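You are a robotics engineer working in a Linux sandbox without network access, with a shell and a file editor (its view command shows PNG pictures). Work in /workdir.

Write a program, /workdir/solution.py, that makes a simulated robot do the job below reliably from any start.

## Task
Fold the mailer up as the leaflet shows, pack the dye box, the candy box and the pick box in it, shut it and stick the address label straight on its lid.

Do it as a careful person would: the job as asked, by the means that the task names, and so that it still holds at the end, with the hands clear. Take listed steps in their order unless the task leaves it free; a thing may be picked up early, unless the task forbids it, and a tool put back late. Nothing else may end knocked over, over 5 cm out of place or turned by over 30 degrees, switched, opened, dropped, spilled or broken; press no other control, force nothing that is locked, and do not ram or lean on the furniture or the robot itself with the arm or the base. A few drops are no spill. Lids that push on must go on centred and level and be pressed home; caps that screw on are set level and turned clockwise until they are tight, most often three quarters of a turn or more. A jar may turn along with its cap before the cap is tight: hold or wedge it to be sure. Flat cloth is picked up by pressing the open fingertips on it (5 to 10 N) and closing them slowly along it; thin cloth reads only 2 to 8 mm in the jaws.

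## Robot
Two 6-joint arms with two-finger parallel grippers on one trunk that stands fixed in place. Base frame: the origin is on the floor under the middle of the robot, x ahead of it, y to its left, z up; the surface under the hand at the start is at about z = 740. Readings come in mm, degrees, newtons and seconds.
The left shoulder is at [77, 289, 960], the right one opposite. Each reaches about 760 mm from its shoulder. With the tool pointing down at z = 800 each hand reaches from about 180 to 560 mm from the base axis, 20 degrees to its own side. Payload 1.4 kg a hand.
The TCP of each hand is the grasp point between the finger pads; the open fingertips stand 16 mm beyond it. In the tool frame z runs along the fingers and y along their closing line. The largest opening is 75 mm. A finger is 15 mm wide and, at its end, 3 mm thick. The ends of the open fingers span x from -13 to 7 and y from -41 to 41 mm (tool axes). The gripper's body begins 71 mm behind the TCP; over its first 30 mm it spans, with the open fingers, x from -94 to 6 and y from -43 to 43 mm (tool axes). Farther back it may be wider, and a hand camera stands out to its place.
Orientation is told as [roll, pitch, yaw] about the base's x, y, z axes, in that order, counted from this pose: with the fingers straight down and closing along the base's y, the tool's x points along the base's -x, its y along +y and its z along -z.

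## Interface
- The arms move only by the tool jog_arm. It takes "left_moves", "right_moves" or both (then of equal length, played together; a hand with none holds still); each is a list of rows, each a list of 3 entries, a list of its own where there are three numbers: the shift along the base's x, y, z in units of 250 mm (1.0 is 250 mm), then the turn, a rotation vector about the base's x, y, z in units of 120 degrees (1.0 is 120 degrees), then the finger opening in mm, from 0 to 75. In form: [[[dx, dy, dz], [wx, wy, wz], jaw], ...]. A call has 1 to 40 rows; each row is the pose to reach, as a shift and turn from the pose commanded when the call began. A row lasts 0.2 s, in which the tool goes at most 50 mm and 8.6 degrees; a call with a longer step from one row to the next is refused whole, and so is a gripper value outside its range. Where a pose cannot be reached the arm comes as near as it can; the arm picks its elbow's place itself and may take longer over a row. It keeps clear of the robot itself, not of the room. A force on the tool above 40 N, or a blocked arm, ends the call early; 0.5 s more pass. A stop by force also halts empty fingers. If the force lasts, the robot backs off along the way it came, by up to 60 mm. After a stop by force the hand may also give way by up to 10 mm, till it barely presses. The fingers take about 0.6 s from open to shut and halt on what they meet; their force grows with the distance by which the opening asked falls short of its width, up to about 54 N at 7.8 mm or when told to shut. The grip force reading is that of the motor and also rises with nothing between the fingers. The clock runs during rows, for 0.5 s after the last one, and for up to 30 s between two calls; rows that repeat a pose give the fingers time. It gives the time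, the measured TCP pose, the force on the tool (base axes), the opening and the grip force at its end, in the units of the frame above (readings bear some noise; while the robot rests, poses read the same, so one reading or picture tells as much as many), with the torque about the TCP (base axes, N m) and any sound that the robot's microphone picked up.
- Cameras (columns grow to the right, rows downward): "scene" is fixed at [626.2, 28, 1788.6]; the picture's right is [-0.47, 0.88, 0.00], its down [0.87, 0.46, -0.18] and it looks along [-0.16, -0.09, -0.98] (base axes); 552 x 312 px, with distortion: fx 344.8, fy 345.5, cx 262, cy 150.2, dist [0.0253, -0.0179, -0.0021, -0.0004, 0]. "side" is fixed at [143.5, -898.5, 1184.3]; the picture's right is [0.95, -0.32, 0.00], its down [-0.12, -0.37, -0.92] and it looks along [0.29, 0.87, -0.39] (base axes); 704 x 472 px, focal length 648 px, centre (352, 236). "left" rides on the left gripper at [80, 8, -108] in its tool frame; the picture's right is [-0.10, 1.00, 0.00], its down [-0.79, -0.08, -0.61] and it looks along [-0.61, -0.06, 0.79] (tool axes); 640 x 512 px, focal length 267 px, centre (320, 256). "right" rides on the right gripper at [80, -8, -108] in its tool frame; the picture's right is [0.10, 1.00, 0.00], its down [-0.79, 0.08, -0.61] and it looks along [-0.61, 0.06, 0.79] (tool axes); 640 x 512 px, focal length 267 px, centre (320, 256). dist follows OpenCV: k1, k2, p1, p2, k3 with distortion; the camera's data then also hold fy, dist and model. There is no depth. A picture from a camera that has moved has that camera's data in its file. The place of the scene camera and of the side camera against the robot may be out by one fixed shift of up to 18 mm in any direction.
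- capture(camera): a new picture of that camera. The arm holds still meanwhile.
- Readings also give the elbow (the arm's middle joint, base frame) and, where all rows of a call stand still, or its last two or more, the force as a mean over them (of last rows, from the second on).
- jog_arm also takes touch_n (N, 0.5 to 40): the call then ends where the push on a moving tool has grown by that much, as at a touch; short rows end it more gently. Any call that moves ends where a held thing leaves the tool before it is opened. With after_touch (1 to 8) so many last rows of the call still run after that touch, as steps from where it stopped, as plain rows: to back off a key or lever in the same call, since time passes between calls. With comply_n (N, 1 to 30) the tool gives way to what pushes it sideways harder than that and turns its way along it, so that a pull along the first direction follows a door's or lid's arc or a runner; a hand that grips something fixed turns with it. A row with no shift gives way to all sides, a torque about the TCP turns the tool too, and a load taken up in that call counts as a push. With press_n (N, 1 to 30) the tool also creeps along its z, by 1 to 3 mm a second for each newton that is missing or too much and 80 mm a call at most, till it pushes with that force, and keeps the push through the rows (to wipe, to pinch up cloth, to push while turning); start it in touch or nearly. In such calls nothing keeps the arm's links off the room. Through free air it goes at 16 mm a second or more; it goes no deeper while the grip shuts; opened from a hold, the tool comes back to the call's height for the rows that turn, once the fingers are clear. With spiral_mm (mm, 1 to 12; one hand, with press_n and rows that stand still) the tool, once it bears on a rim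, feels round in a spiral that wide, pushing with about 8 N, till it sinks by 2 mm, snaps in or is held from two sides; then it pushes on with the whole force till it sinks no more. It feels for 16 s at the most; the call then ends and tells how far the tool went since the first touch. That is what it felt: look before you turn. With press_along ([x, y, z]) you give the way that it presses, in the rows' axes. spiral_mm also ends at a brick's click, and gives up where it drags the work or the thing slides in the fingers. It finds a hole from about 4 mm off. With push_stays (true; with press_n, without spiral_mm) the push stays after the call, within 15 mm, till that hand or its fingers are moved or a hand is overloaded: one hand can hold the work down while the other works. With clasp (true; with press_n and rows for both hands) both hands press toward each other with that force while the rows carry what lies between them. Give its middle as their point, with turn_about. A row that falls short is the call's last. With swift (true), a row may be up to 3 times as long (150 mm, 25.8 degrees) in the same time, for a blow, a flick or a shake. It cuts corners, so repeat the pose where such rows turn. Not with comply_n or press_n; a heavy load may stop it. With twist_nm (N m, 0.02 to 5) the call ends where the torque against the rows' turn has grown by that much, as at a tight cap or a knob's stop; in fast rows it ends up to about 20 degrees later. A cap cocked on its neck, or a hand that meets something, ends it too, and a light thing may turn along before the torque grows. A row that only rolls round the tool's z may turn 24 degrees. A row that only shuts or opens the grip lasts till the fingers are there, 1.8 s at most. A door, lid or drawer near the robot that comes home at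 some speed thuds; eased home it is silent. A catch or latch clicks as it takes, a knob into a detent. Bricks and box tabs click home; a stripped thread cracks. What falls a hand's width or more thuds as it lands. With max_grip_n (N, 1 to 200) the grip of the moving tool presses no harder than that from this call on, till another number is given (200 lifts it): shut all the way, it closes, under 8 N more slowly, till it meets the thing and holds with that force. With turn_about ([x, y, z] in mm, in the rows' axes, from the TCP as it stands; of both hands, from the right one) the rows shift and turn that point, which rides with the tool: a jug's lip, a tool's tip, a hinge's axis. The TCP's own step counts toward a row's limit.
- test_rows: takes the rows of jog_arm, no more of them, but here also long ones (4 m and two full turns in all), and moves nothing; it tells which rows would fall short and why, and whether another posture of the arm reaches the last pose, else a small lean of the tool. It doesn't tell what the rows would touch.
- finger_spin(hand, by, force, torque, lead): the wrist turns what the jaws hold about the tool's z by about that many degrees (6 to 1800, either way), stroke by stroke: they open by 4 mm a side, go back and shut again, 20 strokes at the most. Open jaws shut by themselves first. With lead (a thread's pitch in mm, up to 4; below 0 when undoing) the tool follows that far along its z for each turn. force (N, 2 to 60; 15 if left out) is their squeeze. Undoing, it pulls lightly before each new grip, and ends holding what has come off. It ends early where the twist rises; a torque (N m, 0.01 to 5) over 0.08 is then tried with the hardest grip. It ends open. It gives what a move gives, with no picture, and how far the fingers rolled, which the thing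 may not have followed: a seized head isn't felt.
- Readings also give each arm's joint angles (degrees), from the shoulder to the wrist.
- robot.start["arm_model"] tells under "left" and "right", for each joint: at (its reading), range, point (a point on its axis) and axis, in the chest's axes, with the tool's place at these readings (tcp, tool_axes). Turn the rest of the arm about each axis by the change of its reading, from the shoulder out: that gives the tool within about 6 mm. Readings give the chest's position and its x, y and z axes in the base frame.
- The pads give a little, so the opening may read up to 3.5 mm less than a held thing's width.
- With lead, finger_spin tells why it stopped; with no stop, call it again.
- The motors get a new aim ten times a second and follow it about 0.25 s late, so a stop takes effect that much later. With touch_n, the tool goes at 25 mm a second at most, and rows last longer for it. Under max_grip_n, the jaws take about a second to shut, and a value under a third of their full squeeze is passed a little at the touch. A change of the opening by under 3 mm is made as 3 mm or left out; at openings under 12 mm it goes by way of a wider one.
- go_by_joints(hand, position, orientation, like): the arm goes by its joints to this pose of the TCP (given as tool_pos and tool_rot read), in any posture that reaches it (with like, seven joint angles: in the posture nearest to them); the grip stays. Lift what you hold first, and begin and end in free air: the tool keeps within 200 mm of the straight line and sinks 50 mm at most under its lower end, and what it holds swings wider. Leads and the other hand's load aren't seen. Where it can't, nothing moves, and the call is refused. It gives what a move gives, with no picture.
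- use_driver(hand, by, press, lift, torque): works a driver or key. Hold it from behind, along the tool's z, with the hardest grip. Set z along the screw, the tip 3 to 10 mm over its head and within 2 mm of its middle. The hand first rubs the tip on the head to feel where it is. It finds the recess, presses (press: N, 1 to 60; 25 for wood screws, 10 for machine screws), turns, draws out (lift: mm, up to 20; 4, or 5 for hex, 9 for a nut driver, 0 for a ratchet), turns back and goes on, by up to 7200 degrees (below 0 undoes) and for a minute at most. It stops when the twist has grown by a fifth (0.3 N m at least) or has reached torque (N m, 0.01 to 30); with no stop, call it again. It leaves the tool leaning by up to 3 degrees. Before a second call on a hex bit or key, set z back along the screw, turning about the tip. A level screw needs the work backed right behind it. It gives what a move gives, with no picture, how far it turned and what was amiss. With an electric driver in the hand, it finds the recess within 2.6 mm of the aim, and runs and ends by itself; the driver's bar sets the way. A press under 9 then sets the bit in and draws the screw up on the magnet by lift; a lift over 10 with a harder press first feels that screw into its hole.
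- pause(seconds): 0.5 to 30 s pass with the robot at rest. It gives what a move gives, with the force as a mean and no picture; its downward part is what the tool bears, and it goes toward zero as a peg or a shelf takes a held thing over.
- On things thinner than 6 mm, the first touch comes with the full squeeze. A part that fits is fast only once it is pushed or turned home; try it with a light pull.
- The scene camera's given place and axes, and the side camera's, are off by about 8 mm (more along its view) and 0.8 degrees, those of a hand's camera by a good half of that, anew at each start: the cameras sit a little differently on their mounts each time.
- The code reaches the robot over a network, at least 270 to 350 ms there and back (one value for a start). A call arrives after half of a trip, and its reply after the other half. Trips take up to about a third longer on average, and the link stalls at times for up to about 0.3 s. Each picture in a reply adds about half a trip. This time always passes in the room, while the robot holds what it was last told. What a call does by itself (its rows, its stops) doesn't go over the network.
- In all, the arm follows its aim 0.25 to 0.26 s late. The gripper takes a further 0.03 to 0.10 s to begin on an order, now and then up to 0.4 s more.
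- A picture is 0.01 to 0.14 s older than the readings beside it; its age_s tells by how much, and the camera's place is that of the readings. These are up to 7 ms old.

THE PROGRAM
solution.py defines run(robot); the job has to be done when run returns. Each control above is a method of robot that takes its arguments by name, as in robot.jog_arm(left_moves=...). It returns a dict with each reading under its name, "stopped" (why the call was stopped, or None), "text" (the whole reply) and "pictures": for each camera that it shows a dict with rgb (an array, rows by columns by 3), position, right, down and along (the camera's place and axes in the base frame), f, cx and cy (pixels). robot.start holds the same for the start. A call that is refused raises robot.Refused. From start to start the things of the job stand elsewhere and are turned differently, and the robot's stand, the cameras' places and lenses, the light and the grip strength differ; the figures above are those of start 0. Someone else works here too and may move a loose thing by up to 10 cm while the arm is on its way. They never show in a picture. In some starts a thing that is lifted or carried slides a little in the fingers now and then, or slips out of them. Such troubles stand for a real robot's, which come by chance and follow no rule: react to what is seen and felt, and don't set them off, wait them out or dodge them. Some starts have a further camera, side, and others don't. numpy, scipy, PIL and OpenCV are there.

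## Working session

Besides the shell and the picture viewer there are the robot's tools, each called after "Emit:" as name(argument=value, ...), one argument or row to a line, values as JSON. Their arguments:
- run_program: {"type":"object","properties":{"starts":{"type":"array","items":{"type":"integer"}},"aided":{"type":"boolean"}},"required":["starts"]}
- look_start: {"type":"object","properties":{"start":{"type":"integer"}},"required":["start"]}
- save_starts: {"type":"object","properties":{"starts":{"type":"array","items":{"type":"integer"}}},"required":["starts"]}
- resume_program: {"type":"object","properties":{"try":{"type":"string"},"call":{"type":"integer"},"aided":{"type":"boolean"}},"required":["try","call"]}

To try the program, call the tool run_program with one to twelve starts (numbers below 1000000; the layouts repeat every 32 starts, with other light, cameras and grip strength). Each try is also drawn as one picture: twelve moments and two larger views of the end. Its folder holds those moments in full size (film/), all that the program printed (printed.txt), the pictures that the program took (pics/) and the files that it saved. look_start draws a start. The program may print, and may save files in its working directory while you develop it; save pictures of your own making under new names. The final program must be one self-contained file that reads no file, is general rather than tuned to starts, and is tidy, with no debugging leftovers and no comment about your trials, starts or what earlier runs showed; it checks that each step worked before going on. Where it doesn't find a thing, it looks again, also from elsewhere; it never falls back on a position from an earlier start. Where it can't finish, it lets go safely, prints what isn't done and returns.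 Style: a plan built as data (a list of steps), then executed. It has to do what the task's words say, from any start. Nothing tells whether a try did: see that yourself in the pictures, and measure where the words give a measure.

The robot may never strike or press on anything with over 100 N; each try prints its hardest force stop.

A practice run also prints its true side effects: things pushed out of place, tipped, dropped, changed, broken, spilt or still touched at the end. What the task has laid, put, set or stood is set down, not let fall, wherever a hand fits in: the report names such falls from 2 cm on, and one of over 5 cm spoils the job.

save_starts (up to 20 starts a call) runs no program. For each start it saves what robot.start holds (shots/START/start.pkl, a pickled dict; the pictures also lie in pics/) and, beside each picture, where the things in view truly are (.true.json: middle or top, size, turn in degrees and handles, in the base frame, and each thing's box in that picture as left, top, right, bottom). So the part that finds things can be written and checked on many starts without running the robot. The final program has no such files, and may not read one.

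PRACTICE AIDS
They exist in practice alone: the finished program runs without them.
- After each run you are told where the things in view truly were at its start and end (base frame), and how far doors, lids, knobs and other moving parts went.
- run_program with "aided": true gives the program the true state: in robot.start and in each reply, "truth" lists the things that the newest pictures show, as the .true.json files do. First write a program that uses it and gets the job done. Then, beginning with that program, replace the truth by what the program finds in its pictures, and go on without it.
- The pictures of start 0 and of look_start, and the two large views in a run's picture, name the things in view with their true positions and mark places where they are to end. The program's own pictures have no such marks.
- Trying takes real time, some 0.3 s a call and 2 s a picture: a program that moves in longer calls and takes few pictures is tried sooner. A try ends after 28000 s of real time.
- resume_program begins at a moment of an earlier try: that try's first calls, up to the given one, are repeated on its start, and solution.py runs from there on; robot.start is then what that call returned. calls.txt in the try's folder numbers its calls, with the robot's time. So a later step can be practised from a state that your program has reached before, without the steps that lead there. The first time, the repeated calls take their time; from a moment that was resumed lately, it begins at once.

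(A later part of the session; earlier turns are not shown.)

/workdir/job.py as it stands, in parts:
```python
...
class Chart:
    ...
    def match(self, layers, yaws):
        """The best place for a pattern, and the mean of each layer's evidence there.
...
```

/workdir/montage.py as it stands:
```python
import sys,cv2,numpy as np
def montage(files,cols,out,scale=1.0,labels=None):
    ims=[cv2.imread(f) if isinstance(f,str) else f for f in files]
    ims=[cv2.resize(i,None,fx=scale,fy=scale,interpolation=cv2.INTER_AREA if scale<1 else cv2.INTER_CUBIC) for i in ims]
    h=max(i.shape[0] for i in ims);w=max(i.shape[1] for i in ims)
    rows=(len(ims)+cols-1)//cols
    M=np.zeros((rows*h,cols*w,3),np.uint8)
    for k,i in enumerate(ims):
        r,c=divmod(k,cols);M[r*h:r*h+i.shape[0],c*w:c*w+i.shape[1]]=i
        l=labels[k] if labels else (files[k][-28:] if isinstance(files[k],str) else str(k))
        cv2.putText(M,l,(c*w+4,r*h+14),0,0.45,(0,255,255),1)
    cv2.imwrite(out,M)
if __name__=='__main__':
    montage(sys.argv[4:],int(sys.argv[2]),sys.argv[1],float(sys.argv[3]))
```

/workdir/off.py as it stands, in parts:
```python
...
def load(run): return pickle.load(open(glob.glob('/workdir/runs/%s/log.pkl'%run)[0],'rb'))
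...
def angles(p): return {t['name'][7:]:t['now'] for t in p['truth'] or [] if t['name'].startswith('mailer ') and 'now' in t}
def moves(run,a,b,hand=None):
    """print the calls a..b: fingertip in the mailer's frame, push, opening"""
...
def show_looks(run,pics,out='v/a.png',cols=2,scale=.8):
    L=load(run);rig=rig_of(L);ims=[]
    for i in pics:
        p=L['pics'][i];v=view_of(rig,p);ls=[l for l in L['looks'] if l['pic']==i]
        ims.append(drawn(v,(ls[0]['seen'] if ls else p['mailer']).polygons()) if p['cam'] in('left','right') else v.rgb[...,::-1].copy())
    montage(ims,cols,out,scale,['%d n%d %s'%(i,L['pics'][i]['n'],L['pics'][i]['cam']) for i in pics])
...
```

```bash
cd /workdir; cat src/h_fold.py src/i_fold.py
```

```text
# ---------------------------------------------------------------- folding: poses

@dataclass
class Leaf:
    """A panel that lies flat, as a hand takes it."""
    crease: str
    hinge: tuple
    out: tuple          # from the hinge to the free edge
    length: float
    turn: np.ndarray    # the hand's, with a finger on each side of the panel
    gap: float          # how far behind the hinge the one finger stands
    squeeze: float
    press: float
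    shove: float = 3.6  # the arm's push toward the hinge

    def folded(self, angle):
        return rotation(np.cross((*self.out, 0), (0, 0, 1)) * angle)

    def astride(self, angle, jaw, behind, height=2.8, press=0, grip=None, shoving=True):
        """One finger on the card behind the hinge, and the hand turned up about it by an angle."""
        out = vec(*self.out, 0)
        push = -out * self.shove * shoving * press / self.press - (0, 0, press)
        finger = -int(np.sign(out @ self.turn[:, 0]))
        return Spot(vec(*self.hinge, height) - out * behind, self.folded(angle) @ self.turn, jaw, push, finger, grip).raised()

    def pinched(self, angle, radius, jaw=0):
        """The fingers on both faces of the panel as it stands at an angle."""
        tip = vec(*self.hinge, HALF) + self.folded(angle) @ (*self.out, 0) * radius
        return Spot(tip, self.folded(angle - 90) @ self.turn, jaw)

    def strokes(self):
        return [self.astride(angle, 75, self.gap) for angle in (0, 44)]


def back_ear(hand, sign=1, flip=0, lean=25):
    name = hand.name if sign > 0 else hand.other.name
    return Leaf(f"{name} back ear", (100 * sign, 92), (sign, 0), 53.5, rx(lean) @ rz(flip), 9, 5.5, 18)


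def inner_wall(hand):
    return Leaf(f"{hand.name} inner wall", (180.1, 0), (1, 0), 67.2, rx(10), 4.5, 7, 18)


def front_wall(u=50, lean=10):
    return Leaf("front wall", (u, -59), (0, -1), 69.5, ry(lean) @ rz(90), 2, 11, 14, 9)


BACK_WALL, TIPPED_UP = (0, 28, 56, 84), 64       # the back wall comes up in three stages
ON_BASE = Spot((70, 0, 2), ry(12), 20).pressing(12)
ON_SIDE = Spot((150, 10, 2), ry(10), 20).pressing(10)
ON_FLAT_FRONT = Spot((30, -76, 2), rx(15) @ ry(22) @ rz(90)).raised().pressing(18)
ON_WALL = Spot((100, -18, 48), rx(29))
ON_FRONT = Spot((68, -59.5, 45), ry(30) @ rz(90))


def ear_push(angle, radius=40, force=0):
    """Shut fingers against the outer face of a back ear."""
    normal = polar(angle + 90)
    u, z = vec(100, HALF + 2) + radius * polar(angle) - 3 * normal
    return Spot((u, 92, z), rx(20) @ ry(np.interp(angle, (60, 150), (25, 8))), push=(force * normal[0], 0, force * normal[1]))


def front_ear_hold(angle, jaw=0, yaw=None):
    """The fingers from above on a front ear, once the front wall stands."""
    turn = rx(4) @ rz((angle if yaw is None else yaw) - 90)
    return Spot(vec(100, -59, HALF) + rx(4) @ (*(34 * polar(angle)), 42), turn, jaw)


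def back_ear_hold(wall, lean, ear=90, jaw=0):
    """The fingers on a standing back ear, with the back wall at an angle and the hand leaning back from it by another."""
    tip = vec(0, 59, HALF) + rx(wall) @ (100 + 37 * polar(ear)[0], 26, 37 * polar(ear)[1])
    return Spot(tip, rx(wall) @ ry(90 - ear) @ rx(lean), jaw).backed(-8)


def tipped_up(angle, ear=90, jaw=0):
    """The same hold, with the blank tipped up about the front wall's hinge."""
    hold, hinge = back_ear_hold(-angle / 6, 4, ear, jaw), vec(0, -59, HALF)
    return replace(hold, tip=hinge + rx(angle) @ (hold.tip - hinge), turn=rx(angle) @ hold.turn)


def at_side(u, z, lean, jaw, back, push=(0, 0, 0)):
    """The inner fingertip at a side wall; the farther the hand leans back, the farther it reaches along the wall."""
    return Spot((u, np.interp(back, (27, 50), (-20, 30)), z), rx(back) @ ry(lean), jaw, push, -1)


def on_roll(outer, inner, radius, lean, jaw, force, back):
    """The inner finger against the inner wall, with the outer wall at one angle and the inner one folded on by another."""
    normal = polar(outer + inner - 90)
    top = vec(103.3, HALF) + 70 * polar(outer) + 6.8 * polar(outer + max(inner / 4, min(90, inner - 42)))
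    u, z = top + radius * polar(outer + inner) + HALF * normal
    return at_side(u, z, lean, jaw, back, (-force * normal[0], 0, -force * normal[1]))


def on_rolled(jaw, height=31, force=0):
    """The fingers astride a rolled wall, with the palm over its top."""
    return Spot((min(99.5, 106 - jaw / 2), 28, height), rx(50), jaw).pressing(force)


ROLL_START = [at_side(265, 80, 30, 0, 10), at_side(270, 28, 42, 0, 10), at_side(265, 10, 42, 0, 10)]
ROLL_UP = [at_side(225, 10, 42, 0, 10), at_side(200, 13, 42, 0, 10), on_roll(24, 28, 15, 42, 0, 0, 14),
           on_roll(55, 26, 15, 42, 30, 3, 22), on_roll(86, 26, 15, 42, 60, 5, 27)]
ROLL_IN = [at_side(87, 90, 40, 56, 27, (-6, 0, -2)), at_side(72, 83, 36, 50, 27, (-3, 0, -3)),
           on_roll(90, 95, 34, 30, 48, 5, 34), on_roll(90, 120, 38, 16, 48, 5, 44), on_roll(90, 145, 42, 4, 42, 4, 50)]


def rolled(hand):
    """The creases' angles once the side wall at this hand is home."""
    own = {"outer wall": 90, "wall top": 85, "inner wall": 95, "back ear": 90, "front ear": 90}
    return {"front wall": 90, "back wall": 90, **{f"{hand.name} {part}": angle for part, angle in own.items()}}


def done_by(hand, spots, hold=None):
    return [(hand, spot) for spot in spots] + ([(hand.other, hold)] if hold else [])


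def side_work(job):
    hand = job.rig.right
    spots = back_ear(hand, lean=30).strokes() + inner_wall(hand).strokes() + [ear_push(35, 62), ear_push(158), ON_BASE]
    return done_by(hand, spots) + done_by(hand.other, spots)


def tipping_work(hand):
    return done_by(hand, [tipped_up(0), tipped_up(TIPPED_UP)], ON_FLAT_FRONT)


def front_stroke_work(hand):
    return done_by(hand, [front_wall().astride(angle, 75, 6) for angle in (0, 40)], ON_SIDE)


def front_wall_work(hand):
    return done_by(hand, [front_wall(20, 35).pinched(angle, 34) for angle in (66, 100, 148)])


def raising_work(job):
    hands = (job.rig.left, job.rig.right, job.rig.left)
    return [(hand, back_ear_hold(wall, 37 - last)) for hand, first, last in zip(hands, BACK_WALL, BACK_WALL[1:]) for wall in (first, last)]


def ear_work(job):
    """The front ears, the back wall and the right wall are all done at one place."""
    spots = [front_ear_hold(angle) for angle in (14, 90, 158)] + [ON_SIDE]
    return done_by(job.rig.left, spots) + done_by(job.rig.right, spots) + raising_work(job) + roll_work(job.rig.right)


def roll_work(hand):
    return done_by(hand, ROLL_START + ROLL_UP[1:] + ROLL_IN[::2] + [on_rolled(10, 26)], ON_WALL if hand.side > 0 else None)


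# ---------------------------------------------------------------- folding: skills

def stroke(hand, leaf, angle, top, tilt):
    """Creases a panel upward: one finger holds the card down behind the hinge, the other turns the free edge up."""
    flat, span = angle < 6, leaf.length * polar(angle)[0]
    behind = leaf.gap if flat else min(9, 75 - span)
    wide, tilt, grip = min(75, span + behind + 7), tilt if flat else 1.5, leaf.length - 15 if flat else 0
    astride = leaf.astride(-tilt, wide, behind if flat else wide - span - 7, 9)
    hand.travel(astride.shifted(z=70))
    hand.go(astride.shifted(z=12))
    miss = np.clip(hand.miss(astride)[:2], -4, 4)

    def landed(jaw, height, grip=None, shoving=False):
        spot = leaf.astride(-tilt, jaw, behind, height, leaf.press, grip, shoving).shifted(*miss)
        return spot.centred() if flat else spot

    if not flat:
        hand.go(landed(wide, 9).pressing(0), speed=30, rest=1)
    height = 1.8 + hand.settle(landed(wide, 1.8))
    hand.go(landed(span + behind, height, grip, not flat), rest=8, max_grip_n=leaf.squeeze * (1.6 if angle > 22 else 1))
    caught = angle > 22 or hand.opening > span - 8
    if caught:
        hand.go(*[leaf.astride(turned, hand.opening, behind, height, leaf.press, grip, turned > 0 or not flat)
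                  for turned in np.r_[np.linspace(-tilt, 5, 8), 12:top:7, top]], spin=25, rest=1)
    if not caught or flat or not 1 < hand.opening < 0.6 * leaf.length:
        turned, jaw = top if caught else -tilt, hand.opening
        eased = leaf.astride(turned, jaw, behind, height + 1, 0, grip)
        hand.go(eased, eased, leaf.astride(turned, min(75, jaw + 12), behind, height + 2), rest=2, max_grip_n=leaf.squeeze)
        hand.go(leaf.astride(0.6 * turned, 75, behind, 35), leaf.astride(0, 75, behind, 90), max_grip_n=200)
        return
    hand.go(leaf.astride(0, 3, HALF, height + 1, 8, 0), rest=4, max_grip_n=200)
    hand.go(*[leaf.astride(turned, 3, HALF, height + 1 + turned / 30, 0.6 * leaf.press, 0) for turned in np.linspace(0, 25, 9)],
            spin=20, rest=3)
    hand.go(*[leaf.astride(turned, 3, HALF, height + 2, 2, 0) for turned in np.linspace(25, -10, 5)])
    hand.go(leaf.astride(-10, 24, 10, height + 5), rest=3)
    hand.go(leaf.astride(-5, 24, -5, height + 90))


def look_at_leaf(job, hand, leaf):
    """Measures a panel's crease from above and in front, however the mailer is turned."""
    target = job.mailer.to_base(hand.mirror @ vec(*leaf.hinge, 0))
    spot = OVER_FRONT.shifted(-50, 64) if leaf.crease == "front wall" else ABOVE.shifted(-100, -92)
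    job.look(hand, spot, {leaf.crease: (-2, 100)}, Frame(*target[:2]))
    return job.angle(leaf.crease)


def raise_leaf(job, hand, leaf, goal, top=44):
    """Strokes a panel up till it stays at an angle."""
    for tilt in (2.2, 3.4, 1.2, 4.6, 2.8, 0.4, 5.4, 1.8, 4.0, 2.4):
        if look_at_leaf(job, hand, leaf) >= goal:
            return
        try:
            stroke(hand, leaf, job.angle(leaf.crease), top, tilt)
        except Trouble as trouble:
            print(f"While stroking the {leaf.crease}: {trouble}")
            hand.grip(75, max_grip_n=200)
            hand.go(leaf.astride(0, 75, 0, 10), leaf.astride(0, 75, 0, 90), speed=80)
    raise Trouble(f"the {leaf.crease} does not come up")


def take_leaf(job, hand, leaf, radius, angle):
    """Pinches a panel that stands up, with the fingers at an angle near its own."""
    around = leaf.pinched(angle, radius, 40 if angle > 55 else 30)
    hand.travel(around.backed(55), rest=1)
    hand.go(around, speed=80, rest=1)
    try:
        hand.pinch(leaf.pinched(angle, radius))
    except Trouble:
        hand.leave(30)
        raise


def best_handle(job, way):
    """The hand and the back ear by which the blank gets farthest along a way, and how far that is."""
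    def progress(choice):
        hand, leaf = choice
        angle = job.angle(leaf.crease)
        hold = leaf.pinched(max(angle, 50), 30)
        start = hand.leeway([hold, hold.backed(55)] + (leaf.strokes() if angle < 42 else []))
        leeways = np.array([start] + [hand.leeway([hold], place) for place in way])
        count = int(np.argmax(np.append(leeways, -1) < 4)) - 1
        return count * (1 if angle < 42 else 2) + min(leeways[:count + 1].min(initial=60), 15) / 20, count

    choices = [(hand, back_ear(hand, sign, flip, lean)) for hand in job.rig.hands
               for sign in (1, -1) for lean in (25, -25, 12, -12, 0, 32, -32) for flip in (0, 180)]
    best = max(choices, key=progress)
    return *best, progress(best)[1]


def bring_blank(job, spots, slack=6):
    """Slides the blank, by a back ear, to a place for the work at these spots."""
    demand = mailer_demand(job, spots)
    goal = best_station(job, demand, job.mailer)
    for _ in range(8):
        if demand.cost(job.mailer) < demand.cost(goal) + slack or job.mailer.distance(goal) + 3 * abs(wrap(goal.yaw - job.mailer.yaw)) < 16:
            return
        way = route(job, goal)
        hand, leaf, count = best_handle(job, way)
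        if count < 1:
            raise Trouble("no ear of the blank is within reach")
        rest(hand.other)
        if look_at_leaf(job, hand, leaf) < 42:
            raise_leaf(job, hand, leaf, 45)
            continue
        angle = job.angle(leaf.crease) + 3
        take_leaf(job, hand, leaf, 30, angle)
        carry(job, hand, leaf.pinched(angle, 30), way[:count])
        hand.leave(22, 60)
        look_at_leaf(job, hand, leaf)
        slack = max(slack, 25)
    raise Trouble("the blank does not come to its place")


@contextmanager
def held_down(hand, spot):
    """The hand presses the card on the table meanwhile."""
    hand.travel(spot.pressing(0).shifted(z=90))
    hand.go(spot.pressing(0).shifted(z=14), rest=1)
    hand.settle(spot)
    yield
    hand.go(spot.pressing(0).shifted(z=90))
    rest(hand)


def lay_out(job):
    """Clears the boxes out of the way and brings the blank to where both hands can work on it."""
    work = side_work(job) + tipping_work(job.rig.right) + front_stroke_work(job.rig.right)
    park_boxes(job, plan_places(job, work))
    bring_blank(job, work)


def fold_back_ear(job, hand):
    leaf = back_ear(hand)
    if hand.leeway(leaf.strokes()) < 8:
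        leaf = back_ear(hand, lean=31)
    rest(hand.other)
    raise_leaf(job, hand, leaf, 44)
    if job.angle(leaf.crease) > 82:
        return
    with held_down(hand.other, ON_BASE):
        for _ in range(3):
            if look_at_leaf(job, hand, leaf) > 82:
                break
            hand.travel(ear_push(35, 62).shifted(z=70))
            hand.go(ear_push(35, 62))
            hand.go(*[ear_push(angle, force=max(0, angle - 70) / 13) for angle in np.linspace(50, 158, 9)], speed=50, rest=8)
            hand.go(*[ear_push(angle) for angle in (130, 100, 75)], ear_push(65, 70), ear_push(70, 120), speed=90)
    if look_at_leaf(job, hand, leaf) < 78:
        raise Trouble(f"the {leaf.crease} does not stay up")


def crease_inner_wall(job, hand):
    """Lifts the inner wall's edge a little, so that a finger gets under it later."""
    rest(hand.other)
    raise_leaf(job, hand, inner_wall(hand), 14)


def take_back_ear(hand, hold):
    """Pinches a standing back ear at a spot."""
    around = hold.opened(30)
    hand.travel(around.backed(80))
    hand.go(around.backed(40))
    hand.go(around, speed=80, rest=1)
    hand.pinch(hold)


def crease_front_wall(job):
    """One hand presses the front wall on the table while the other tips the rest of the blank up by a back ear."""
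    hand = min(job.rig.hands, key=lambda each: mailer_demand(job, tipping_work(each)).cost(job.mailer))
    crease = f"{hand.name} back ear"
    rest(hand.other)
    job.look(hand, ABOVE.shifted(20), {crease: (65, 105)})
    ear = job.angle(crease)
    take_back_ear(hand, tipped_up(0, ear))
    with held_down(hand.other, ON_FLAT_FRONT):
        hand.go(*[tipped_up(angle, ear) for angle in np.linspace(0, TIPPED_UP, 14)], speed=60, spin=25, rest=12)
        hand.go(*[tipped_up(angle, ear) for angle in np.linspace(TIPPED_UP, 30, 7)], speed=80)
    hand.go(*[tipped_up(angle, ear) for angle in np.linspace(30, 0, 7)], speed=80, rest=1)
    hand.leave()
    if look_at_leaf(job, hand, front_wall()) < 10:
        raise Trouble("the front wall stays flat")


def fold_front_wall(job):
    """Strokes the front wall up, then bends it well beyond upright so that it stays standing."""
    def cost(hand):
        demand = mailer_demand(job, front_wall_work(hand))
        return demand.cost(best_station(job, demand, job.mailer)) + mailer_demand(job, front_stroke_work(hand)).cost(job.mailer)

    hand = min(job.rig.hands[::-1], key=cost)
    rest(hand.other)
    if job.angle("front wall") < 48:
        if min(each.leeway([spot]) for each, spot in front_stroke_work(hand)) < 0:
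            bring_blank(job, front_stroke_work(hand))
            rest(hand.other)
        look_at_leaf(job, hand, front_wall())
        rest(hand)
        with held_down(hand.other, ON_SIDE):
            raise_leaf(job, hand, front_wall(), 48, top=40)
    leaf = front_wall(20, 35)
    for _ in range(3):
        angle = look_at_leaf(job, hand, leaf)
        if angle > 80:
            return
        angle = max(angle, min(angle + 9, 80))
        take_leaf(job, hand, leaf, 34, angle)
        carry(job, hand, leaf.pinched(angle, 34), way_to_station(job, front_wall_work(hand)))
        hand.swing([leaf.pinched(turned, 34) for turned in np.linspace(angle, 148, 9)], 14, rest=6, push_stays=True)
        job.rig.call("pause", seconds=30)
        hand.swing([leaf.pinched(turned, 34) for turned in np.linspace(148, 85, 6)], 8)
        job.mailer.angles[leaf.crease] = 85
        hand.nudge((0, 0, 12), speed=50, rest=1)
        hand.anchor()
        carry(job, hand, leaf.pinched(85, 34), way_to_station(job, ear_work(job)))
        hand.leave()
    raise Trouble("the front wall does not stay up")


def fold_front_ear(job, hand):
    crease = f"{hand.name} front ear"
    spans = {"front wall": (70, 100), crease: (-35, 110)}
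    rest(hand)
    with held_down(hand.other, ON_SIDE):
        for _ in range(4):
            job.look(hand, OVER_FRONT, spans)
            angle = job.angle(crease)
            if angle > 80:
                return
            start = max(angle, 14)
            around = front_ear_hold(angle, 56, start)
            hand.go(around.shifted(z=80), around, rest=1)
            hand.go(front_ear_hold(start, 10), speed=20)
            hand.pinch(front_ear_hold(start))
            hand.go(*[front_ear_hold(turned) for turned in np.linspace(start, 158, 12)], rest=10)
            hand.go(*[front_ear_hold(turned) for turned in np.linspace(158, 87, 6)])
            hand.grip(24)
            hand.go(front_ear_hold(87, 24).shifted(z=80))
            job.mailer.angles[crease] = 87
    raise Trouble(f"the {crease} does not stay folded")


def raise_back_wall(job, hand, goal):
    """Takes the back wall over from the other hand and swings it up to an angle by an ear. The hand then keeps it up."""
    crease, lean = f"{hand.name} back ear", 37 - goal
    if job.keeper is not hand:
        if not job.keeper:
            rest(hand.other)
        job.look(hand, BEFORE, {"back wall": (job.angle("back wall") - 20, job.angle("back wall") + 10)})
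        first, ear = job.angle("back wall"), np.clip(job.angle(crease), 84, 92)
        take_back_ear(hand, back_ear_hold(first, lean, ear))
        keeper, job.keeper = job.keeper, hand
        if keeper:
            keeper.leave(distance=70)
            rest(keeper)
        hand.swing([back_ear_hold(wall, lean, np.interp(wall - first, (0, 20), (ear, 90))) for wall in np.linspace(first, goal, 7)],
                   8 if goal < 40 else 12, rest=5, push_stays=True)
        job.mailer.angles.update({"back wall": goal, crease: 90})


def set_back_wall_upright(job):
    """Sees that the back wall stands, and swings it on by as much as the ear has given way in the fingers."""
    hand, hinge = job.keeper, vec(0, 59, HALF)
    for _ in range(4):
        job.look(hand.other, BEFORE, {"back wall": (50, 100)})
        if job.angle("back wall") > 80:
            return
        hold, turns = hand.spot(), map(rx, np.linspace(0, 86 - job.angle("back wall"), 5))
        hand.swing([replace(hold, tip=hinge + turn @ (hold.tip - hinge), turn=turn @ hold.turn) for turn in turns], 14, rest=5, push_stays=True)
    raise Trouble("the back wall does not come up")


def roll(hand):
    """Rolls a side wall over the two ears, pushing near its top so that both creases there break."""
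    hand.travel(ROLL_START[0])
    hand.go(ROLL_START[1])
    hand.go(ROLL_START[2], speed=60, rest=2)
    hand.go(*ROLL_UP, speed=60, rest=1)
    hand.go(*ROLL_IN, speed=35, rest=1)


def press_home(hand):
    """The fingers squeeze a rolled wall's tabs to their slots and ease off; then the palm presses the wall down."""
    heard = hand.go(on_rolled(30, 34), on_rolled(20), speed=25, rest=1)
    for ease in (7, 11, 5, 15, 7):
        heard += hand.go(replace(on_rolled(9), grip=0), speed=25, rest=4, max_grip_n=200)
        if hand.opening < 6:
            raise Trouble("the wall has not come along")
        if hand.opening < 10:
            heard += hand.grip(0, 3, max_grip_n=ease)
            height = 29
            while heard.count("click") < 2 and hand.force < 27 and height > 12:
                heard += hand.go(replace(on_rolled(9, height, 10), grip=0), speed=15, rest=2)
                height -= min(3, (33 - hand.force) / 6)
        if heard.count("click") > (ease == 7):
            hand.grip(20, max_grip_n=200)
            hand.go(on_rolled(20), on_rolled(20, 95), speed=80)
            return
        heard += hand.go(on_rolled(hand.opening + 5), speed=30, rest=1, max_grip_n=200)
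    raise Trouble("its tabs do not click")


def roll_wall(job, hand, hold):
    """Rolls a side wall, again if need be, while the other hand keeps its hold on the mailer."""
    outer, top, inner = (f"{hand.name} {part}" for part in ("outer wall", "wall top", "inner wall"))
    for _ in range(4):
        hold()
        job.look(hand, BEFORE.shifted(70), {outer: (0, 95), top: (0, 90), inner: (0, 100)} if job.angle(inner) > 45 or job.angle(outer) > 5 else {})
        try:
            roll(hand)
            press_home(hand)
            job.mailer.angles.update(rolled(hand))
            return
        except Trouble as trouble:
            print(f"While rolling the {hand.name} wall: {trouble}")
        hand.leave(40, 85)
        job.mailer.angles.update({outer: 50, top: 35, inner: 70})
    raise Trouble(f"the {hand.name} wall does not click home")


def take_wall(hand, spot, back):
    """Takes hold of a standing wall from above."""
    hand.travel(spot.opened(34).backed(back))
    hand.go(spot.opened(34).backed(42), rest=1)
    hand.go(spot.opened(34), speed=80, rest=1)
    hand.pinch(spot)
    hand.go(spot.pressing(8), rest=1)


def release_wall(hand):
    hand.grip(30)
    hand.nudge(-60 * hand.aim[1][:, 2], speed=100)
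    rest(hand)


def fold_right_wall(job):
    left, right = job.rig.hands
    roll_wall(job, right, lambda: left.grip(0, rest=6, press_n=12, press_along=DOWN, push_stays=True))
    job.keeper = None


def fold_left_wall(job):
    left, right = job.rig.hands
    job.look(right, BEFORE)
    take_wall(right, ON_WALL, 85)
    if left.opening < 10:
        left.grip(20)
        left.anchor()
        left.go(left.spot().shifted(z=70), left.spot().shifted(90, -20, 90), speed=80)
    rest(left)
    carry(job, right, ON_WALL, way_to_station(job, roll_work(left)))
    roll_wall(job, left, lambda: right.go(ON_WALL.pressing(8), rest=1))
    rest(left)
    carry(job, right, ON_WALL, straight_way(job.mailer, job.folded))
    release_wall(right)


def bring_mailer(job):
    """Slides the folded mailer back to its place for packing and shutting, if it has strayed. Tells whether it had."""
    mailer, goal = job.mailer, job.folded
    if mailer.distance(goal) < 30 and mailer.x > goal.x - 14 and abs(wrap(mailer.yaw - goal.yaw)) < 9:
        return False
    hand = max(job.rig.hands, key=lambda each: min(each.leeway([ON_WALL], place) for place in (mailer, goal)))
    rest(hand.other)
    take_wall(hand, ON_WALL, 85)
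    carry(job, hand, ON_WALL, straight_way(mailer, goal))
    release_wall(hand)
    return True
```

```bash
cd /workdir; cat dev.py; cat off.py; cat exp.py | head -60
```

```text
"""development wrapper: logging and truth (not part of the final program)"""
import sys,pickle,time,traceback,os,glob,re
sys.path.insert(0,'/workdir')
import numpy as np
import job
from job import *
np.set_printoptions(precision=1,suppress=True,linewidth=200)
T={};NOW={};PICS=[];MOVES=[];LOOKS=[];N=[0];J=[None];CFG=dict(override=False,last=99,verbose=False,attempts=2)
RUN=os.path.basename(os.getcwd());START=int(RUN.split('start')[-1].split('_')[0]) if 'start' in RUN else -1
def short(n): return ''.join(w[0] for w in n.split()).upper()
_call=Rig.call
def call(self,control,**a):
    N[0]+=1
    r=_call(self,control,**a)
    read={k:v for k,v in self.last.items() if k not in('pictures','truth','text')}
    if control=='capture':
        NOW.clear()
        for t in r.get('truth') or []: T[t['name']]=NOW[t['name']]=t
        PICS.append(dict(cam=a['camera'],pic={k:v for k,v in r['pictures'][a['camera']].items() if k!='rgb'},read=read,n=N[0],truth=r.get('truth'),
                         png=cv2.imencode('.png',r['pictures'][a['camera']]['rgb'])[1],mailer=copy.deepcopy(J[0].mailer) if J[0] else None))
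    else: MOVES.append(dict(n=N[0],control=control,kw={k:v for k,v in a.items() if not k.endswith('moves')},read=read,aim={h.name:h.aim for h in self.hands},
                            where=[f.name+':%d'%f.lineno for f in traceback.extract_stack()[-8:-1] if f.filename.endswith('job.py')]))
    if r.get('heard') and 'click' not in r['heard']: print('   heard',N[0],r['heard'][:60])
    return r
Rig.call=call
def true_angles(src=None): return {k[7:]:t['now'] for k,t in (src or NOW).items() if k.startswith('mailer ') and 'now' in t}
_locate=job.locate
def locate(views,mailer,spans,*a,**k):
    t0=time.process_time();seen,share=_locate(views,mailer,spans,*a,**k);tr=true_angles()
    LOOKS.append(dict(pic=len(PICS)-1,prior=copy.deepcopy(mailer),spans=spans,args=(a,k),seen=copy.deepcopy(seen),share=share,cpu=time.process_time()-t0))
    bad=[n for n in spans if n in tr and abs(tr[n]-seen.angles[n])>5]
    if bad or share<.55 or CFG['verbose']: print('   look',len(PICS)-1,'n',N[0],'share %.2f'%share,' '.join('%s %.0f/%.0f'%(short(n),seen.angles[n],tr.get(n,np.nan)) for n in spans))
    if CFG['override']:
        for n in bad: seen.angles[n]=tr[n]
    return seen,share
job.locate=locate
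def traced(name,show):
    f=getattr(job,name)
    def g(*a,**k):
        r=f(*a,**k);print('  ',name,'p%d'%(len(PICS)-1),show(r,*a));return r
    setattr(job,name,g)
def rel(p,m): return p and (m.to_local(p.origin)[:2].round(1).tolist(),round(float(p.yaw-m.yaw),1))
def true_label():
    l,m=T.get('address label'),T.get('mailer');return l and m and (rel(Frame(*l['centre'][:2],l['yaw']),Frame(*m['centre'][:2],m['yaw'])),l['centre'][2])
traced('sits_well',lambda r,*a:(a[2],r));traced('drag_box',lambda r,j,h,n:(n,j.boxes[n]));traced('bring_mailer',lambda r,j:r) if 0 else None
traced('find_label_over',lambda r,v,m,h:(rel(r,m),'true',true_label()))
_let_go=job.let_go
def let_go(j):
    print('   n',N[0],[f.name+':%d'%f.lineno for f in traceback.extract_tb(sys.exc_info()[2])][1:4])
    try: j.rig.call('capture',camera='scene')
    except Trouble: pass
    _let_go(j)
job.let_go=let_go
def save(**k):
    j=J[0];pickle.dump(dict(pics=PICS,moves=MOVES,looks=LOOKS,cal={h.name:h.calibration.values for h in j.rig.hands},wood={h.name:h.wood for h in j.rig.hands},**k),open('log.pkl','wb'))
def keep(j,i):
    robot,last=j.rig.robot,j.rig.last;j.rig.robot=None;j.rig.last={k:v for k,v in last.items() if k not in('pictures','truth')}
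    os.makedirs('/workdir/states',exist_ok=True)
    pickle.dump((j,i,N[0],T),open('/workdir/states/%s_%02d_%d_%.1f.pkl'%(RUN,i,N[0],last['time']),'wb'));j.rig.robot,j.rig.last=robot,last
def restore(robot):
    t=robot.start['time'];c=[]
    for f in glob.glob('/workdir/states/*_start%d_*.pkl'%START):
        c.append((abs(float(f[:-4].split('_')[-1])-t),f))
    f=min(c)[1];j,i,N[0],tt=pickle.load(open(f,'rb'));T.update(tt);j.rig.robot,j.rig.last=robot,robot.start
    print('resumed',os.path.basename(f),'dt %.1f'%min(c)[0]);return j,i
def state(j):
    m=j.mailer;t=T.get('mailer');s='M %.0f,%.0f,%.0f'%(m.x,m.y,m.yaw)
    if t: s+=' d%.0f,%.0f,%.0f'%(m.x-t['centre'][0],m.y-t['centre'][1],wrap(m.yaw-t['yaw']))
    return s
def main(robot,**cfg):
    CFG.update(cfg);first=0
    if robot.start['time']>1: j,first=restore(robot)
    else: j=Job(robot)
    J[0]=j;old=true_angles(T) if T else {};t0=time.time()
    try:
        for i,step in list(enumerate(PLAN))[first:CFG['last']+1]:
            if i>first: keep(j,i)
            if not perform(j,*step,attempts=CFG['attempts']): raise RuntimeError('step')
            new=true_angles(T) if T else {}
            print(i,step[1].__name__,'n%d t%.0f'%(N[0],j.rig.last['time']),state(j),' '.join('%s=%.0f'%(short(k),v) for k,v in new.items() if abs(v-old.get(k,0))>3));old=new
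        keep(j,i+1)
    except Exception as e:
        print('FAILED',i,'n',N[0],repr(e)[:250],[f.name+':%d'%f.lineno for f in traceback.extract_tb(e.__traceback__)][2:])
    for c in ('scene','side'):
        try: j.rig.call('capture',camera=c)
        except Trouble: pass
    print('end',state(j),' '.join('%s=%.0f'%(short(k),v) for k,v in true_angles(T).items() if abs(v)>3),'real %.0f'%(time.time()-t0));save()
def tell(j,tag,hand=None,cams=('side','scene'),only=None):
    a={}
    for c in cams:
        try: j.rig.call('capture',camera=c);a.update(true_angles())
        except Trouble: pass
    s=''
    if hand:
        sp=hand.spot();s='tip %s jaw %.1f g%.0f F %s'%(sp.tip.round(1),hand.opening,j.rig.last[hand.name+'_gripper_force'],vec(*j.rig.last[hand.name+'_contact_force']).round())
    t=T['mailer'];print(tag,'p%d'%(len(PICS)-1),s,'M',t['centre'],t['yaw'],' '.join('%s=%.0f'%(short(k),v) for k,v in sorted(a.items()) if abs(v)>3 and (only is None or any(o in k for o in only))))
"""offline helpers (development only)"""
import sys,pickle,glob,time
sys.path.insert(0,'/workdir')
import numpy as np,cv2,job,truths
from job import *
from montage import montage
np.set_printoptions(precision=1,suppress=True,linewidth=200)
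class Fake:
    class Refused(Exception): pass
    def __init__(s,read): s.start=read
    def capture(s,camera): return {**s.p['read'],'pictures':{camera:{'rgb':rgb(s.p),**s.p['pic']}}}
def rgb(p): return cv2.imdecode(p['png'],1) if 'png' in p else p['pic']['rgb']
def load(run): return pickle.load(open(glob.glob('/workdir/runs/%s/log.pkl'%run)[0],'rb'))
def rig_of(L=None,m=None,cal=True):
    read=L['pics'][0]['read'] if L else pickle.load(open('/workdir/shots/28/start.pkl','rb'))
    rig=Rig(Fake(read),m or Mailer())
    if L and 'cal' in L and cal:
        for h in rig.hands: h.calibration=Calibration(h.side,L['cal'][h.name]);h.wood=L.get('wood',{}).get(h.name)
    return rig
def view_of(rig,p):
    rig.robot.p=p;return rig.shoot(getattr(rig,p['cam'],None))
def true_blank(s):
    t=truths.truth(s%32)['mailer'];return Mailer(*t['centre'][:2],t['yaw'])
def drawn(view,polys,col=(0,255,255),im=None,s=1):
    if im is None:
        im=view.rgb[...,::-1].copy();im[view.open==0]//=2;im=cv2.resize(im,None,fx=s,fy=s,interpolation=cv2.INTER_CUBIC)
    for p in polys:
        o=view.outline(p)
        if len(o): cv2.polylines(im,[(((o+.5)*s-.5)*8).astype(np.int32)],True,col,1,cv2.LINE_AA,3)
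    return im
def survey108(s):
    L=load('108_start%d'%s);L['cal'],b=pickle.load(open('/workdir/v/cal108.pkl','rb'))[s];b=Mailer(*b);rig=rig_of(L,b)
    return rig,b,[view_of(rig,p) for p in L['pics'] if p['cam']!='scene']
def state(run,i):
    j,i,n,T=pickle.load(open(glob.glob('/workdir/states/%s_%02d_*.pkl'%(run,i))[0],'rb'));j.rig.robot=Fake(j.rig.last);return j
def angles(p): return {t['name'][7:]:t['now'] for t in p['truth'] or [] if t['name'].startswith('mailer ') and 'now' in t}
def moves(run,a,b,hand=None):
    """print the calls a..b: fingertip in the mailer's frame, push, opening"""
    L=load(run);rig=rig_of(L);ms=L['moves']
    for k,m in enumerate(ms):
        if a<=m['n']<=b:
            looks=[l for l in L['looks'] if L['pics'][l['pic']]['n']<m['n']]
            fr=looks[-1]['seen'] if looks else HOME;rig.last=m['read'];nxt=ms[min(k+1,len(ms)-1)];s=''
            for h in rig.hands:
                moved=k==0 or np.abs(vec(*m['read'][h.name+'_tool_pos'])-ms[k-1]['read'][h.name+'_tool_pos']).max()>.5 or abs(m['read'][h.name+'_opening']-ms[k-1]['read'][h.name+'_opening'])>.5
                if (hand is None and moved) or h.name==hand:
                    h.frame=fr;h.aim=nxt['aim'][h.name];sp=h.spot()
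                    s+=' %s tip %s jaw %.1f push %s F %s'%(h.name[0],sp.tip.round(1),h.opening,h.push().round(),vec(*m['read'][h.name+'_contact_force']).round())
            print(m['n'],'%.0f'%m['read']['time'],[w for w in m['where'] if w.split(':')[0] not in('go','follow','send','call')][-1],s,m['read'].get('heard') or '',str(m['read']['stopped'] or '')[:40])
def show_looks(run,pics,out='v/a.png',cols=2,scale=.8):
    L=load(run);rig=rig_of(L);ims=[]
    for i in pics:
        p=L['pics'][i];v=view_of(rig,p);ls=[l for l in L['looks'] if l['pic']==i]
        ims.append(drawn(v,(ls[0]['seen'] if ls else p['mailer']).polygons()) if p['cam'] in('left','right') else v.rgb[...,::-1].copy())
    montage(ims,cols,out,scale,['%d n%d %s'%(i,L['pics'][i]['n'],L['pics'][i]['cam']) for i in pics])
def looks(run):
    L=load(run)
    print(' | '.join('%d n%d %.2f '%(l['pic'],L['pics'][l['pic']]['n'],l['share'])+' '.join('%s %.0f/%.0f'%(''.join(w[0] for w in n.split()),l['seen'].angles[n],angles(L['pics'][l['pic']]).get(n,np.nan)) for n in l['spans']) for l in L['looks']))
import dev,job,traceback
from dev import *
WATCH={'shut_lid':('side',),'take_label':('side','hand'),'stick_label':('side','hand'),'fold_flap':('side',),'press_home':('side',)}
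_follow=Hand.follow
def follow(hand,*a,**k):
    heard=_follow(hand,*a,**k);st=[f for f in traceback.extract_stack() if f.filename.endswith('job.py')]
    names=[f.name for f in st]
    for f in st:
        if f.name in WATCH and not {'rest','look','held_by_front','picture'}&set(names):
            j=J[0];n0=len(PICS)
            tell(j,' %s:%d %s%s'%(f.name,f.lineno,hand.name[0],'C'*heard.count('click')),hand,[hand.name if c=='hand' else c for c in WATCH[f.name]],{'press_home':(hand.name+' wall top',hand.name+' inner',hand.name+' outer'),'take_label':(),'stick_label':()}.get(f.name,('lid','flap')))
            if 'label' in f.name: print('      L',T['address label']['centre'],T['address label']['yaw'])
    return heard
Hand.follow=follow
def run(robot): dev.main(robot,override=True,attempts=1,verbose=True)
```

```bash
cd /workdir; cp job.py solution_fallback.py; tail -22 runs/135_start19/printed.txt | cut -c1-230; echo; tail -16 runs/135_start29/printed.txt | cut -c1-230; ls states | grep "135_start19_2\|135_start29_2"
```

```text
   sits_well p75 ('pick box', (np.True_, np.float64(0.0)))
16 pack_box n449 t959 M 387,-32,-90 d4,1,0 LWT=82
   sits_well p81 ('candy box', (np.False_, np.float64(-15.0)))
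   sits_well p89 ('candy box', (np.True_, np.float64(-8.0)))
   look 89 n 498 share 0.51 
17 pack_box n507 t1093 M 388,-32,-90 d5,1,-0 LOW=90 LIW=98
   sits_well p95 ('dye box', (np.True_, np.float64(-2.0)))
18 pack_box n529 t1139 M 387,-32,-90 d4,1,-0 
19 fold_wing n550 t1190 M 389,-30,-89 d6,2,0 
20 fold_wing n572 t1243 M 396,-33,-91 d5,1,-1 RLW=88
21 fold_flap n601 t1314 M 395,-34,-89 d4,-1,-0 LLW=88
   look 109 n 606 share 0.75 L -2/nan TF 89/82
   look 111 n 624 share 0.54 L 47/47
   look 113 n 638 share 0.52 L 51/50
   look 116 n 654 share 0.52 L 53/52
Could not shut the lid: the lid does not stay shut
   n 667 ['shut_lid:2324']
   look 120 n 679 share 0.53 L 54/53
Could not shut the lid: the lid does not stay shut
   n 738 ['shut_lid:2324']
FAILED 22 n 748 RuntimeError('step') []
end M 531,-4,-95 d-19,-1,3 ROW=90 RBE=90 RWT=82 RIW=98 RFE=90 BW=89 RLW=89 LBE=90 LOW=90 LLW=89 LWT=82 L=67 LIW=97 FW=91 LFE=90 TF=65 real 2084

   sits_well p83 ('candy box', (np.True_, np.float64(-4.0)))
   look 83 n 480 share 0.45 
17 pack_box n491 t1031 M 421,-34,-90 d-6,2,0 LOW=90
   sits_well p95 ('dye box', (np.True_, np.float64(0.0)))
   look 95 n 522 share 0.51 
18 pack_box n533 t1122 M 421,-34,-90 d-6,2,0 
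19 fold_wing n554 t1172 M 422,-29,-89 d-5,3,1 RLW=92
20 fold_wing n576 t1224 M 428,-32,-92 d-6,3,0 
21 fold_flap n605 t1295 M 429,-34,-91 d-4,1,0 LLW=87
   look 111 n 626 share 0.54 L 50/48
Could not shut the lid: the lid does not stay shut
   n 671 ['shut_lid:2324']
Could not shut the lid: the lid does not stay shut
   n 738 ['shut_lid:2324']
FAILED 22 n 748 RuntimeError('step') []
end M 572,-20,-103 d-10,11,-2 RWT=80 ROW=90 RIW=99 RBE=90 RFE=90 LIW=98 BW=89 LOW=90 LWT=81 LBE=90 LFE=90 FW=91 L=67 LLW=89 RLW=91 TF=63 real 1944
135_start19_20_550_1190.2.pkl
135_start19_21_572_1242.6.pkl
135_start19_22_601_1314.4.pkl
135_start29_20_554_1172.3.pkl
135_start29_21_576_1224.4.pkl
135_start29_22_605_1295.0.pkl
```

```bash
cd /workdir; cat > t.py <<'E'
from off import *
for run,a,b in (('135_start19',604,624),('135_start29',608,628)):
    print(run);moves(run,a,b)
import re
for s in (2,6,9,20,28):
    print(s,[l[:60] for l in open('runs/135_start%d/printed.txt'%s) if re.match(r'2[12] ',l)])
E
python3 t.py
```

```text
135_start19
604 1321 travel:411  l tip [369.4 -57.9 200.3] jaw 0.0 push [-1. -1. -1.] F [-3. -0. -3.]  
605 1326 travel:411  l tip [369.4 -59.1 200.5] jaw 0.0 push [-1. -0. -2.] F [-3. -0. -1.] r tip [205.   16.5 247.2] jaw 0.0 push [-1. -0. -4.] F [-4.  0. -2.]  
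607 1328 travel:411  r tip [  7.8  55.  243.6] jaw 55.5 push [ 4. -3. -6.] F [-6. -1. -3.]  
608 1329 tuck_in:2298  r tip [ 11.   47.9 209. ] jaw 55.5 push [-1.  2. -9.] F [-1. -0.  1.]  
609 1332 tuck_in:2299  r tip [ 11.5  47.5 170.5] jaw 42.6 push [-1.  2. -9.] F [2. 1. 3.]  
610 1336 travel:411  l tip [ 34.9 -90.8  55.6] jaw 0.0 push [-3.  1.  7.] F [ 0. -1.  2.]  
611 1338 tuck_in:2302  l tip [  1.3 -63.9  27.8] jaw 0.0 push [ 0. -2.  3.] F [-1.  2.  3.]  
612 1342 tuck_in:2303  r tip [ 10.3   2.2 139.9] jaw 42.9 push [ 2. -1. -5.] F [4. 2. 4.]  
613 1344 tuck_in:2305  l tip [157.7 -75.8  87. ] jaw 0.0 push [ -4.   3. -10.] F [-0. -1. -1.]  
614 1348 travel:411  l tip [367.3 -59.3 200.2] jaw 0.0 push [-0. -3. -1.] F [-3. -0. -1.]  
615 1351 tuck_in:2307  l tip [366.  -64.5 201.2] jaw 0.0 push [ 1. -0. -3.] F [1. 0. 2.] r tip [ 10.4 -15.3 110.1] jaw 43.8 push [ 3. -3. -1.] F [2. 2. 5.]  
616 1353 tuck_in:2308  r tip [ 10.5 -23.   92.3] jaw 48.6 push [ 2. -1. -2.] F [1. 1. 2.]  
617 1355 tuck_in:2309  r tip [  7.6 -27.2  95.7] jaw 72.3 push [ 4. -5. -3.] F [-1. -2.  2.]  
618 1358 tuck_in:2310  r tip [  7.6 -34.   75.1] jaw 72.0 push [  3.  -7. -10.] F [-1. -1.  8.]  
619 1359 nudge:420  r tip [  9.7 -47.  125.7] jaw 72.0 push [ 4. -4.  2.] F [ 1.  1. -2.]  
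620 1362 travel:411  r tip [311.3 -55.2 206.2] jaw 72.0 push [  0.  -6. -17.] F [-4.  0. -1.]  
621 1365 travel:411  l tip [  63.4 -112.6  166.4] jaw 0.0 push [ 1. -1.  5.] F [-1.  3. -1.] r tip [311.9 -57.  207. ] jaw 72.0 push [  0.  -5. -19.] F [-3. -0. -1.]  
623 1369 travel:411  l tip [  81.5 -148.   211.6] jaw 0.0 push [ 4. -6. 10.] F [1. 1. 0.]  
135_start29
608 1302 travel:411  l tip [ 366.2 -100.   199.2] jaw 0.0 push [-1. -3.  2.] F [-3. -0. -2.]  
609 1306 travel:411  l tip [ 366.4 -104.2  200.1] jaw 0.0 push [-1. -1.  0.] F [-3. -1. -0.] r tip [205.5  18.6 251. ] jaw 0.0 push [-3.  1. -9.] F [-5.  2. -1.]  
611 1309 travel:411  r tip [  2.5  68.5 251.8] jaw 55.4 push [ 2. -3. -9.] F [-4. -1. -2.]  
612 1310 tuck_in:2298  r tip [ -1.7  73.4 213.3] jaw 55.4 push [ 5. -7. -5.] F [-5. -2. -4.]  
613 1313 tuck_in:2299  r tip [  8.2  50.  171.4] jaw 42.4 push [-0.  3. -8.] F [6. 4. 5.]  
614 1317 travel:411  l tip [ 37. -92.  58.] jaw 0.0 push [-12.  13. -13.] F [0. 0. 2.]  
615 1319 tuck_in:2302  l tip [  3.3 -65.5  28. ] jaw 0.0 push [-5.  6. -6.] F [-3.  2.  2.]  
616 1323 tuck_in:2303  l tip [  2.4 -65.   28.5] jaw 0.0 push [-4.  4. -5.] F [-1.  1.  3.] r tip [  8.7   0.4 140.1] jaw 42.6 push [ 2. -0. -6.] F [4. 1. 4.]  
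617 1326 tuck_in:2305  l tip [160.2 -77.7  82.9] jaw 0.0 push [ 5. -9.  6.] F [-0. -0. -2.]  
618 1329 travel:411  l tip [ 364.6 -108.   198.6] jaw 0.0 push [-1. -3.  4.] F [-2. -0. -2.]  
619 1333 tuck_in:2307  l tip [ 364.7 -111.7  200. ] jaw 0.0 push [-0. -1.  0.] F [-3. -0. -2.] r tip [ 10.2 -17.9 110.9] jaw 43.7 push [ 2.  1. -5.] F [0. 1. 4.]  
620 1335 tuck_in:2308  r tip [ 10.8 -24.9  92. ] jaw 48.6 push [ 2.  1. -4.] F [1. 2. 4.]  
621 1337 tuck_in:2309  r tip [  6.1 -28.8  97.3] jaw 72.0 push [ 3. -3. -8.] F [-3. -3.  2.]  
622 1339 tuck_in:2310  r tip [  6.  -37.1  75.3] jaw 72.0 push [  4.  -6. -12.] F [-2. -1.  6.]  
623 1341 nudge:420  r tip [  9.1 -48.8 127.3] jaw 72.0 push [ 4. -3. -3.] F [ 0.  1. -2.]  
624 1344 travel:411  r tip [312.6 -78.  205.8] jaw 71.8 push [  1.  -4. -17.] F [-2.  0. -2.]  
625 1347 travel:411  l tip [  61.8 -113.7  169.6] jaw 0.0 push [-1.  1. -2.] F [ 3. -2.  1.] r tip [313.  -79.8 206.2] jaw 71.8 push [  1.  -3. -18.] F [-2. -1. -1.]  
627 1350 travel:411  l tip [  80.7 -148.8  214.2] jaw 0.0 push [ 2. -2.  3.] F [ 1. -2.  1.]  
2 ['21 fold_flap n662 t1416 M 420,-105,-103 d10,-1,-1 LLW=86\n', '22 shut_lid n686 t1473 M 419,-98,-104 d10,1,-0 L=91 TF=89\n']
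6 ['21 fold_flap n614 t1302 M 442,-87,-99 d-9,-4,-0 LLW=87\n', '22 shut_lid n638 t1361 M 438,-85,-100 d-9,-4,0 L=91 TF=89\n']
9 ['21 fold_flap n615 t1305 M 414,-103,-102 d-9,-2,-1 LLW=88\n', '22 shut_lid n639 t1363 M 413,-93,-101 d-9,-1,-0 L=91 TF=89\n']
20 ['21 fold_flap n594 t1304 M 428,-93,-97 d-3,-1,-0 LLW=87\n', '22 shut_lid n618 t1364 M 427,-89,-98 d-3,-0,-1 L=91 TF=89\n']
28 ['21 fold_flap n634 t1344 M 424,-94,-98 d-5,-2,-1 LLW=87\n', '22 shut_lid n658 t1402 M 421,-90,-99 d-4,-1,-0 L=91 TF=89\n']
```

```bash
cd /workdir; cat > t.py <<'E'
from off import *
for run in ('135_start19','135_start29','135_start28','135_start9'):
    L=load(run)
    i0=[i for i,p in enumerate(L['pics']) if p['n']>{'135_start19':600,'135_start29':604,'135_start28':633,'135_start9':614}[run]][0]
    print(run)
    for i in range(i0,i0+4):
        p=L['pics'][i];t={x['name']:x for x in p['truth']}
        print(i,p['n'],p['cam'],t.get('mailer',{}).get('centre'),t.get('mailer',{}).get('yaw'),{k:v for k,v in angles(p).items() if 'lid' in k or 'flap' in k or k in('front wall','back wall')})
moves('135_start28',636,654)
show_looks('135_start19',[108,109,110,111],cols=2,scale=.9)
E
python3 t.py
```

```text
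135_start19
108 603 left [390.0, -30.0, 741.0] -90.0 {'tuck flap': 81.8, 'front wall': 90.1, 'left lid wing': 87.8, 'lid': -1.1, 'right lid wing': 88.2}
109 606 right [390.0, -30.0, 741.0] -90.0 {'right lid wing': 88.2, 'tuck flap': 81.8}
110 622 left [380.0, -31.0, 741.0] -90.0 {'tuck flap': 69.6, 'left lid wing': 88.3, 'lid': 46.8, 'front wall': 90.6, 'right lid wing': 88.5}
111 624 left [380.0, -31.0, 741.0] -90.0 {'tuck flap': 69.6, 'left lid wing': 88.3, 'lid': 46.8, 'front wall': 90.6, 'right lid wing': 88.5}
135_start29
109 607 left [433.0, -31.0, 741.0] -92.0 {'tuck flap': 79.6, 'front wall': 90.2, 'left lid wing': 86.8, 'lid': -3.3, 'right lid wing': 91.5}
110 610 right [433.0, -31.0, 741.0] -92.0 {'right lid wing': 91.5, 'tuck flap': 79.6}
111 626 left [423.0, -34.0, 741.0] -93.0 {'tuck flap': 69.8, 'left lid wing': 88.3, 'lid': 48.1, 'front wall': 90.3, 'right lid wing': 91.4}
112 628 left [423.0, -34.0, 741.0] -93.0 {'tuck flap': 69.8, 'left lid wing': 88.3, 'lid': 48.1, 'front wall': 90.3, 'right lid wing': 91.4}
135_start28
101 636 left [428.0, -88.0, 741.0] -98.0 {'tuck flap': 83.0, 'left lid wing': 87.1, 'front wall': 90.2, 'lid': -0.9, 'right lid wing': 87.4}
102 639 right [428.0, -88.0, 741.0] -98.0 {'right lid wing': 87.4, 'tuck flap': 83.0}
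103 655 left [425.0, -89.0, 741.0] -99.0 {'front wall': 89.3, 'tuck flap': 88.6, 'lid': 91.0, 'left lid wing': 89.2}
104 658 right [425.0, -89.0, 741.0] -99.0 {'right lid wing': 89.2}
135_start9
106 617 left [422.0, -91.0, 741.0] -101.0 {'tuck flap': 81.7, 'front wall': 89.8, 'left lid wing': 88.0, 'lid': -1.1, 'right lid wing': 87.6}
107 620 right [422.0, -91.0, 741.0] -101.0 {'right lid wing': 87.6}
108 636 left [422.0, -92.0, 741.0] -101.0 {'front wall': 89.3, 'tuck flap': 88.6, 'lid': 91.0, 'left lid wing': 89.2}
109 639 right [422.0, -92.0, 741.0] -101.0 {}
637 1351 travel:411  l tip [ 411.7 -152.4  202. ] jaw 0.0 push [-1. -3. -5.] F [-2.  0. -1.]  
638 1355 travel:411  l tip [ 412.4 -156.6  203.2] jaw 0.0 push [-1. -1. -8.] F [-4. -0. -2.] r tip [207.5   9.2 243.7] jaw 0.0 push [-1. -1.  0.] F [-3.  0. -1.]  
640 1358 travel:411  r tip [  5.2  46.4 240.1] jaw 55.7 push [ 4. -3. -1.] F [-4. -2. -3.]  
641 1359 tuck_in:2298  r tip [ 13.7  35.1 200.7] jaw 55.7 push [-2.  4.  1.] F [7. 1. 0.]  
642 1362 tuck_in:2299  r tip [ 11.7  38.1 164. ] jaw 42.9 push [ 0.  2. -0.] F [5. 1. 2.]  
643 1366 travel:411  l tip [ 36.2 -88.7  61.2] jaw 0.0 push [-11.  12. -12.] F [-2.  3.  0.]  
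644 1368 tuck_in:2302  l tip [  3.2 -64.5  29.3] jaw 0.0 push [-5.  6. -7.] F [-2.  3.  2.]  
645 1371 tuck_in:2303  r tip [ 10.7  -7.3 135.7] jaw 42.3 push [ 0. -0. -3.] F [4. 2. 5.]  
646 1374 tuck_in:2305  l tip [158.9 -77.3  82.9] jaw 0.0 push [  5. -11.   9.] F [ 2. -2. -3.]  
647 1378 travel:411  l tip [ 409.3 -153.8  199.8] jaw 0.0 push [-0. -3. -0.] F [-4.  0.  0.]  
648 1381 tuck_in:2307  l tip [ 408.3 -158.6  200.8] jaw 0.0 push [ 0. -0. -3.] F [-1. -0.  0.] r tip [ 13.6 -26.7 103.5] jaw 45.5 push [-0.  0. -0.] F [2. 2. 4.]  
649 1382 tuck_in:2308  r tip [ 13.4 -34.   84.7] jaw 45.5 push [-1.  2. -1.] F [1. 1. 4.]  
650 1384 tuck_in:2309  r tip [  8.  -34.4  91.1] jaw 72.5 push [ 2. -6. -1.] F [-2. -2.  2.]  
651 1386 tuck_in:2310  r tip [  9.5 -42.9  69.3] jaw 72.5 push [ 3. -7. -2.] F [-2. -1.  7.]  
652 1388 nudge:420  r tip [ 12.1 -56.3 121. ] jaw 72.5 push [ 2. -3.  9.] F [ 0. -0. -2.]  
653 1391 travel:411  r tip [261.5 -55.2 197.2] jaw 72.5 push [ 0. -1.  8.] F [-2.  1. -1.]  
654 1394 travel:411  l tip [  61.1 -113.2  169.9] jaw 0.0 push [-0.  2. -2.] F [-3.  4. -0.] r tip [261.8 -57.1 198.1] jaw 72.5 push [ 0. -0.  6.] F [-2. -1. -1.]  
```

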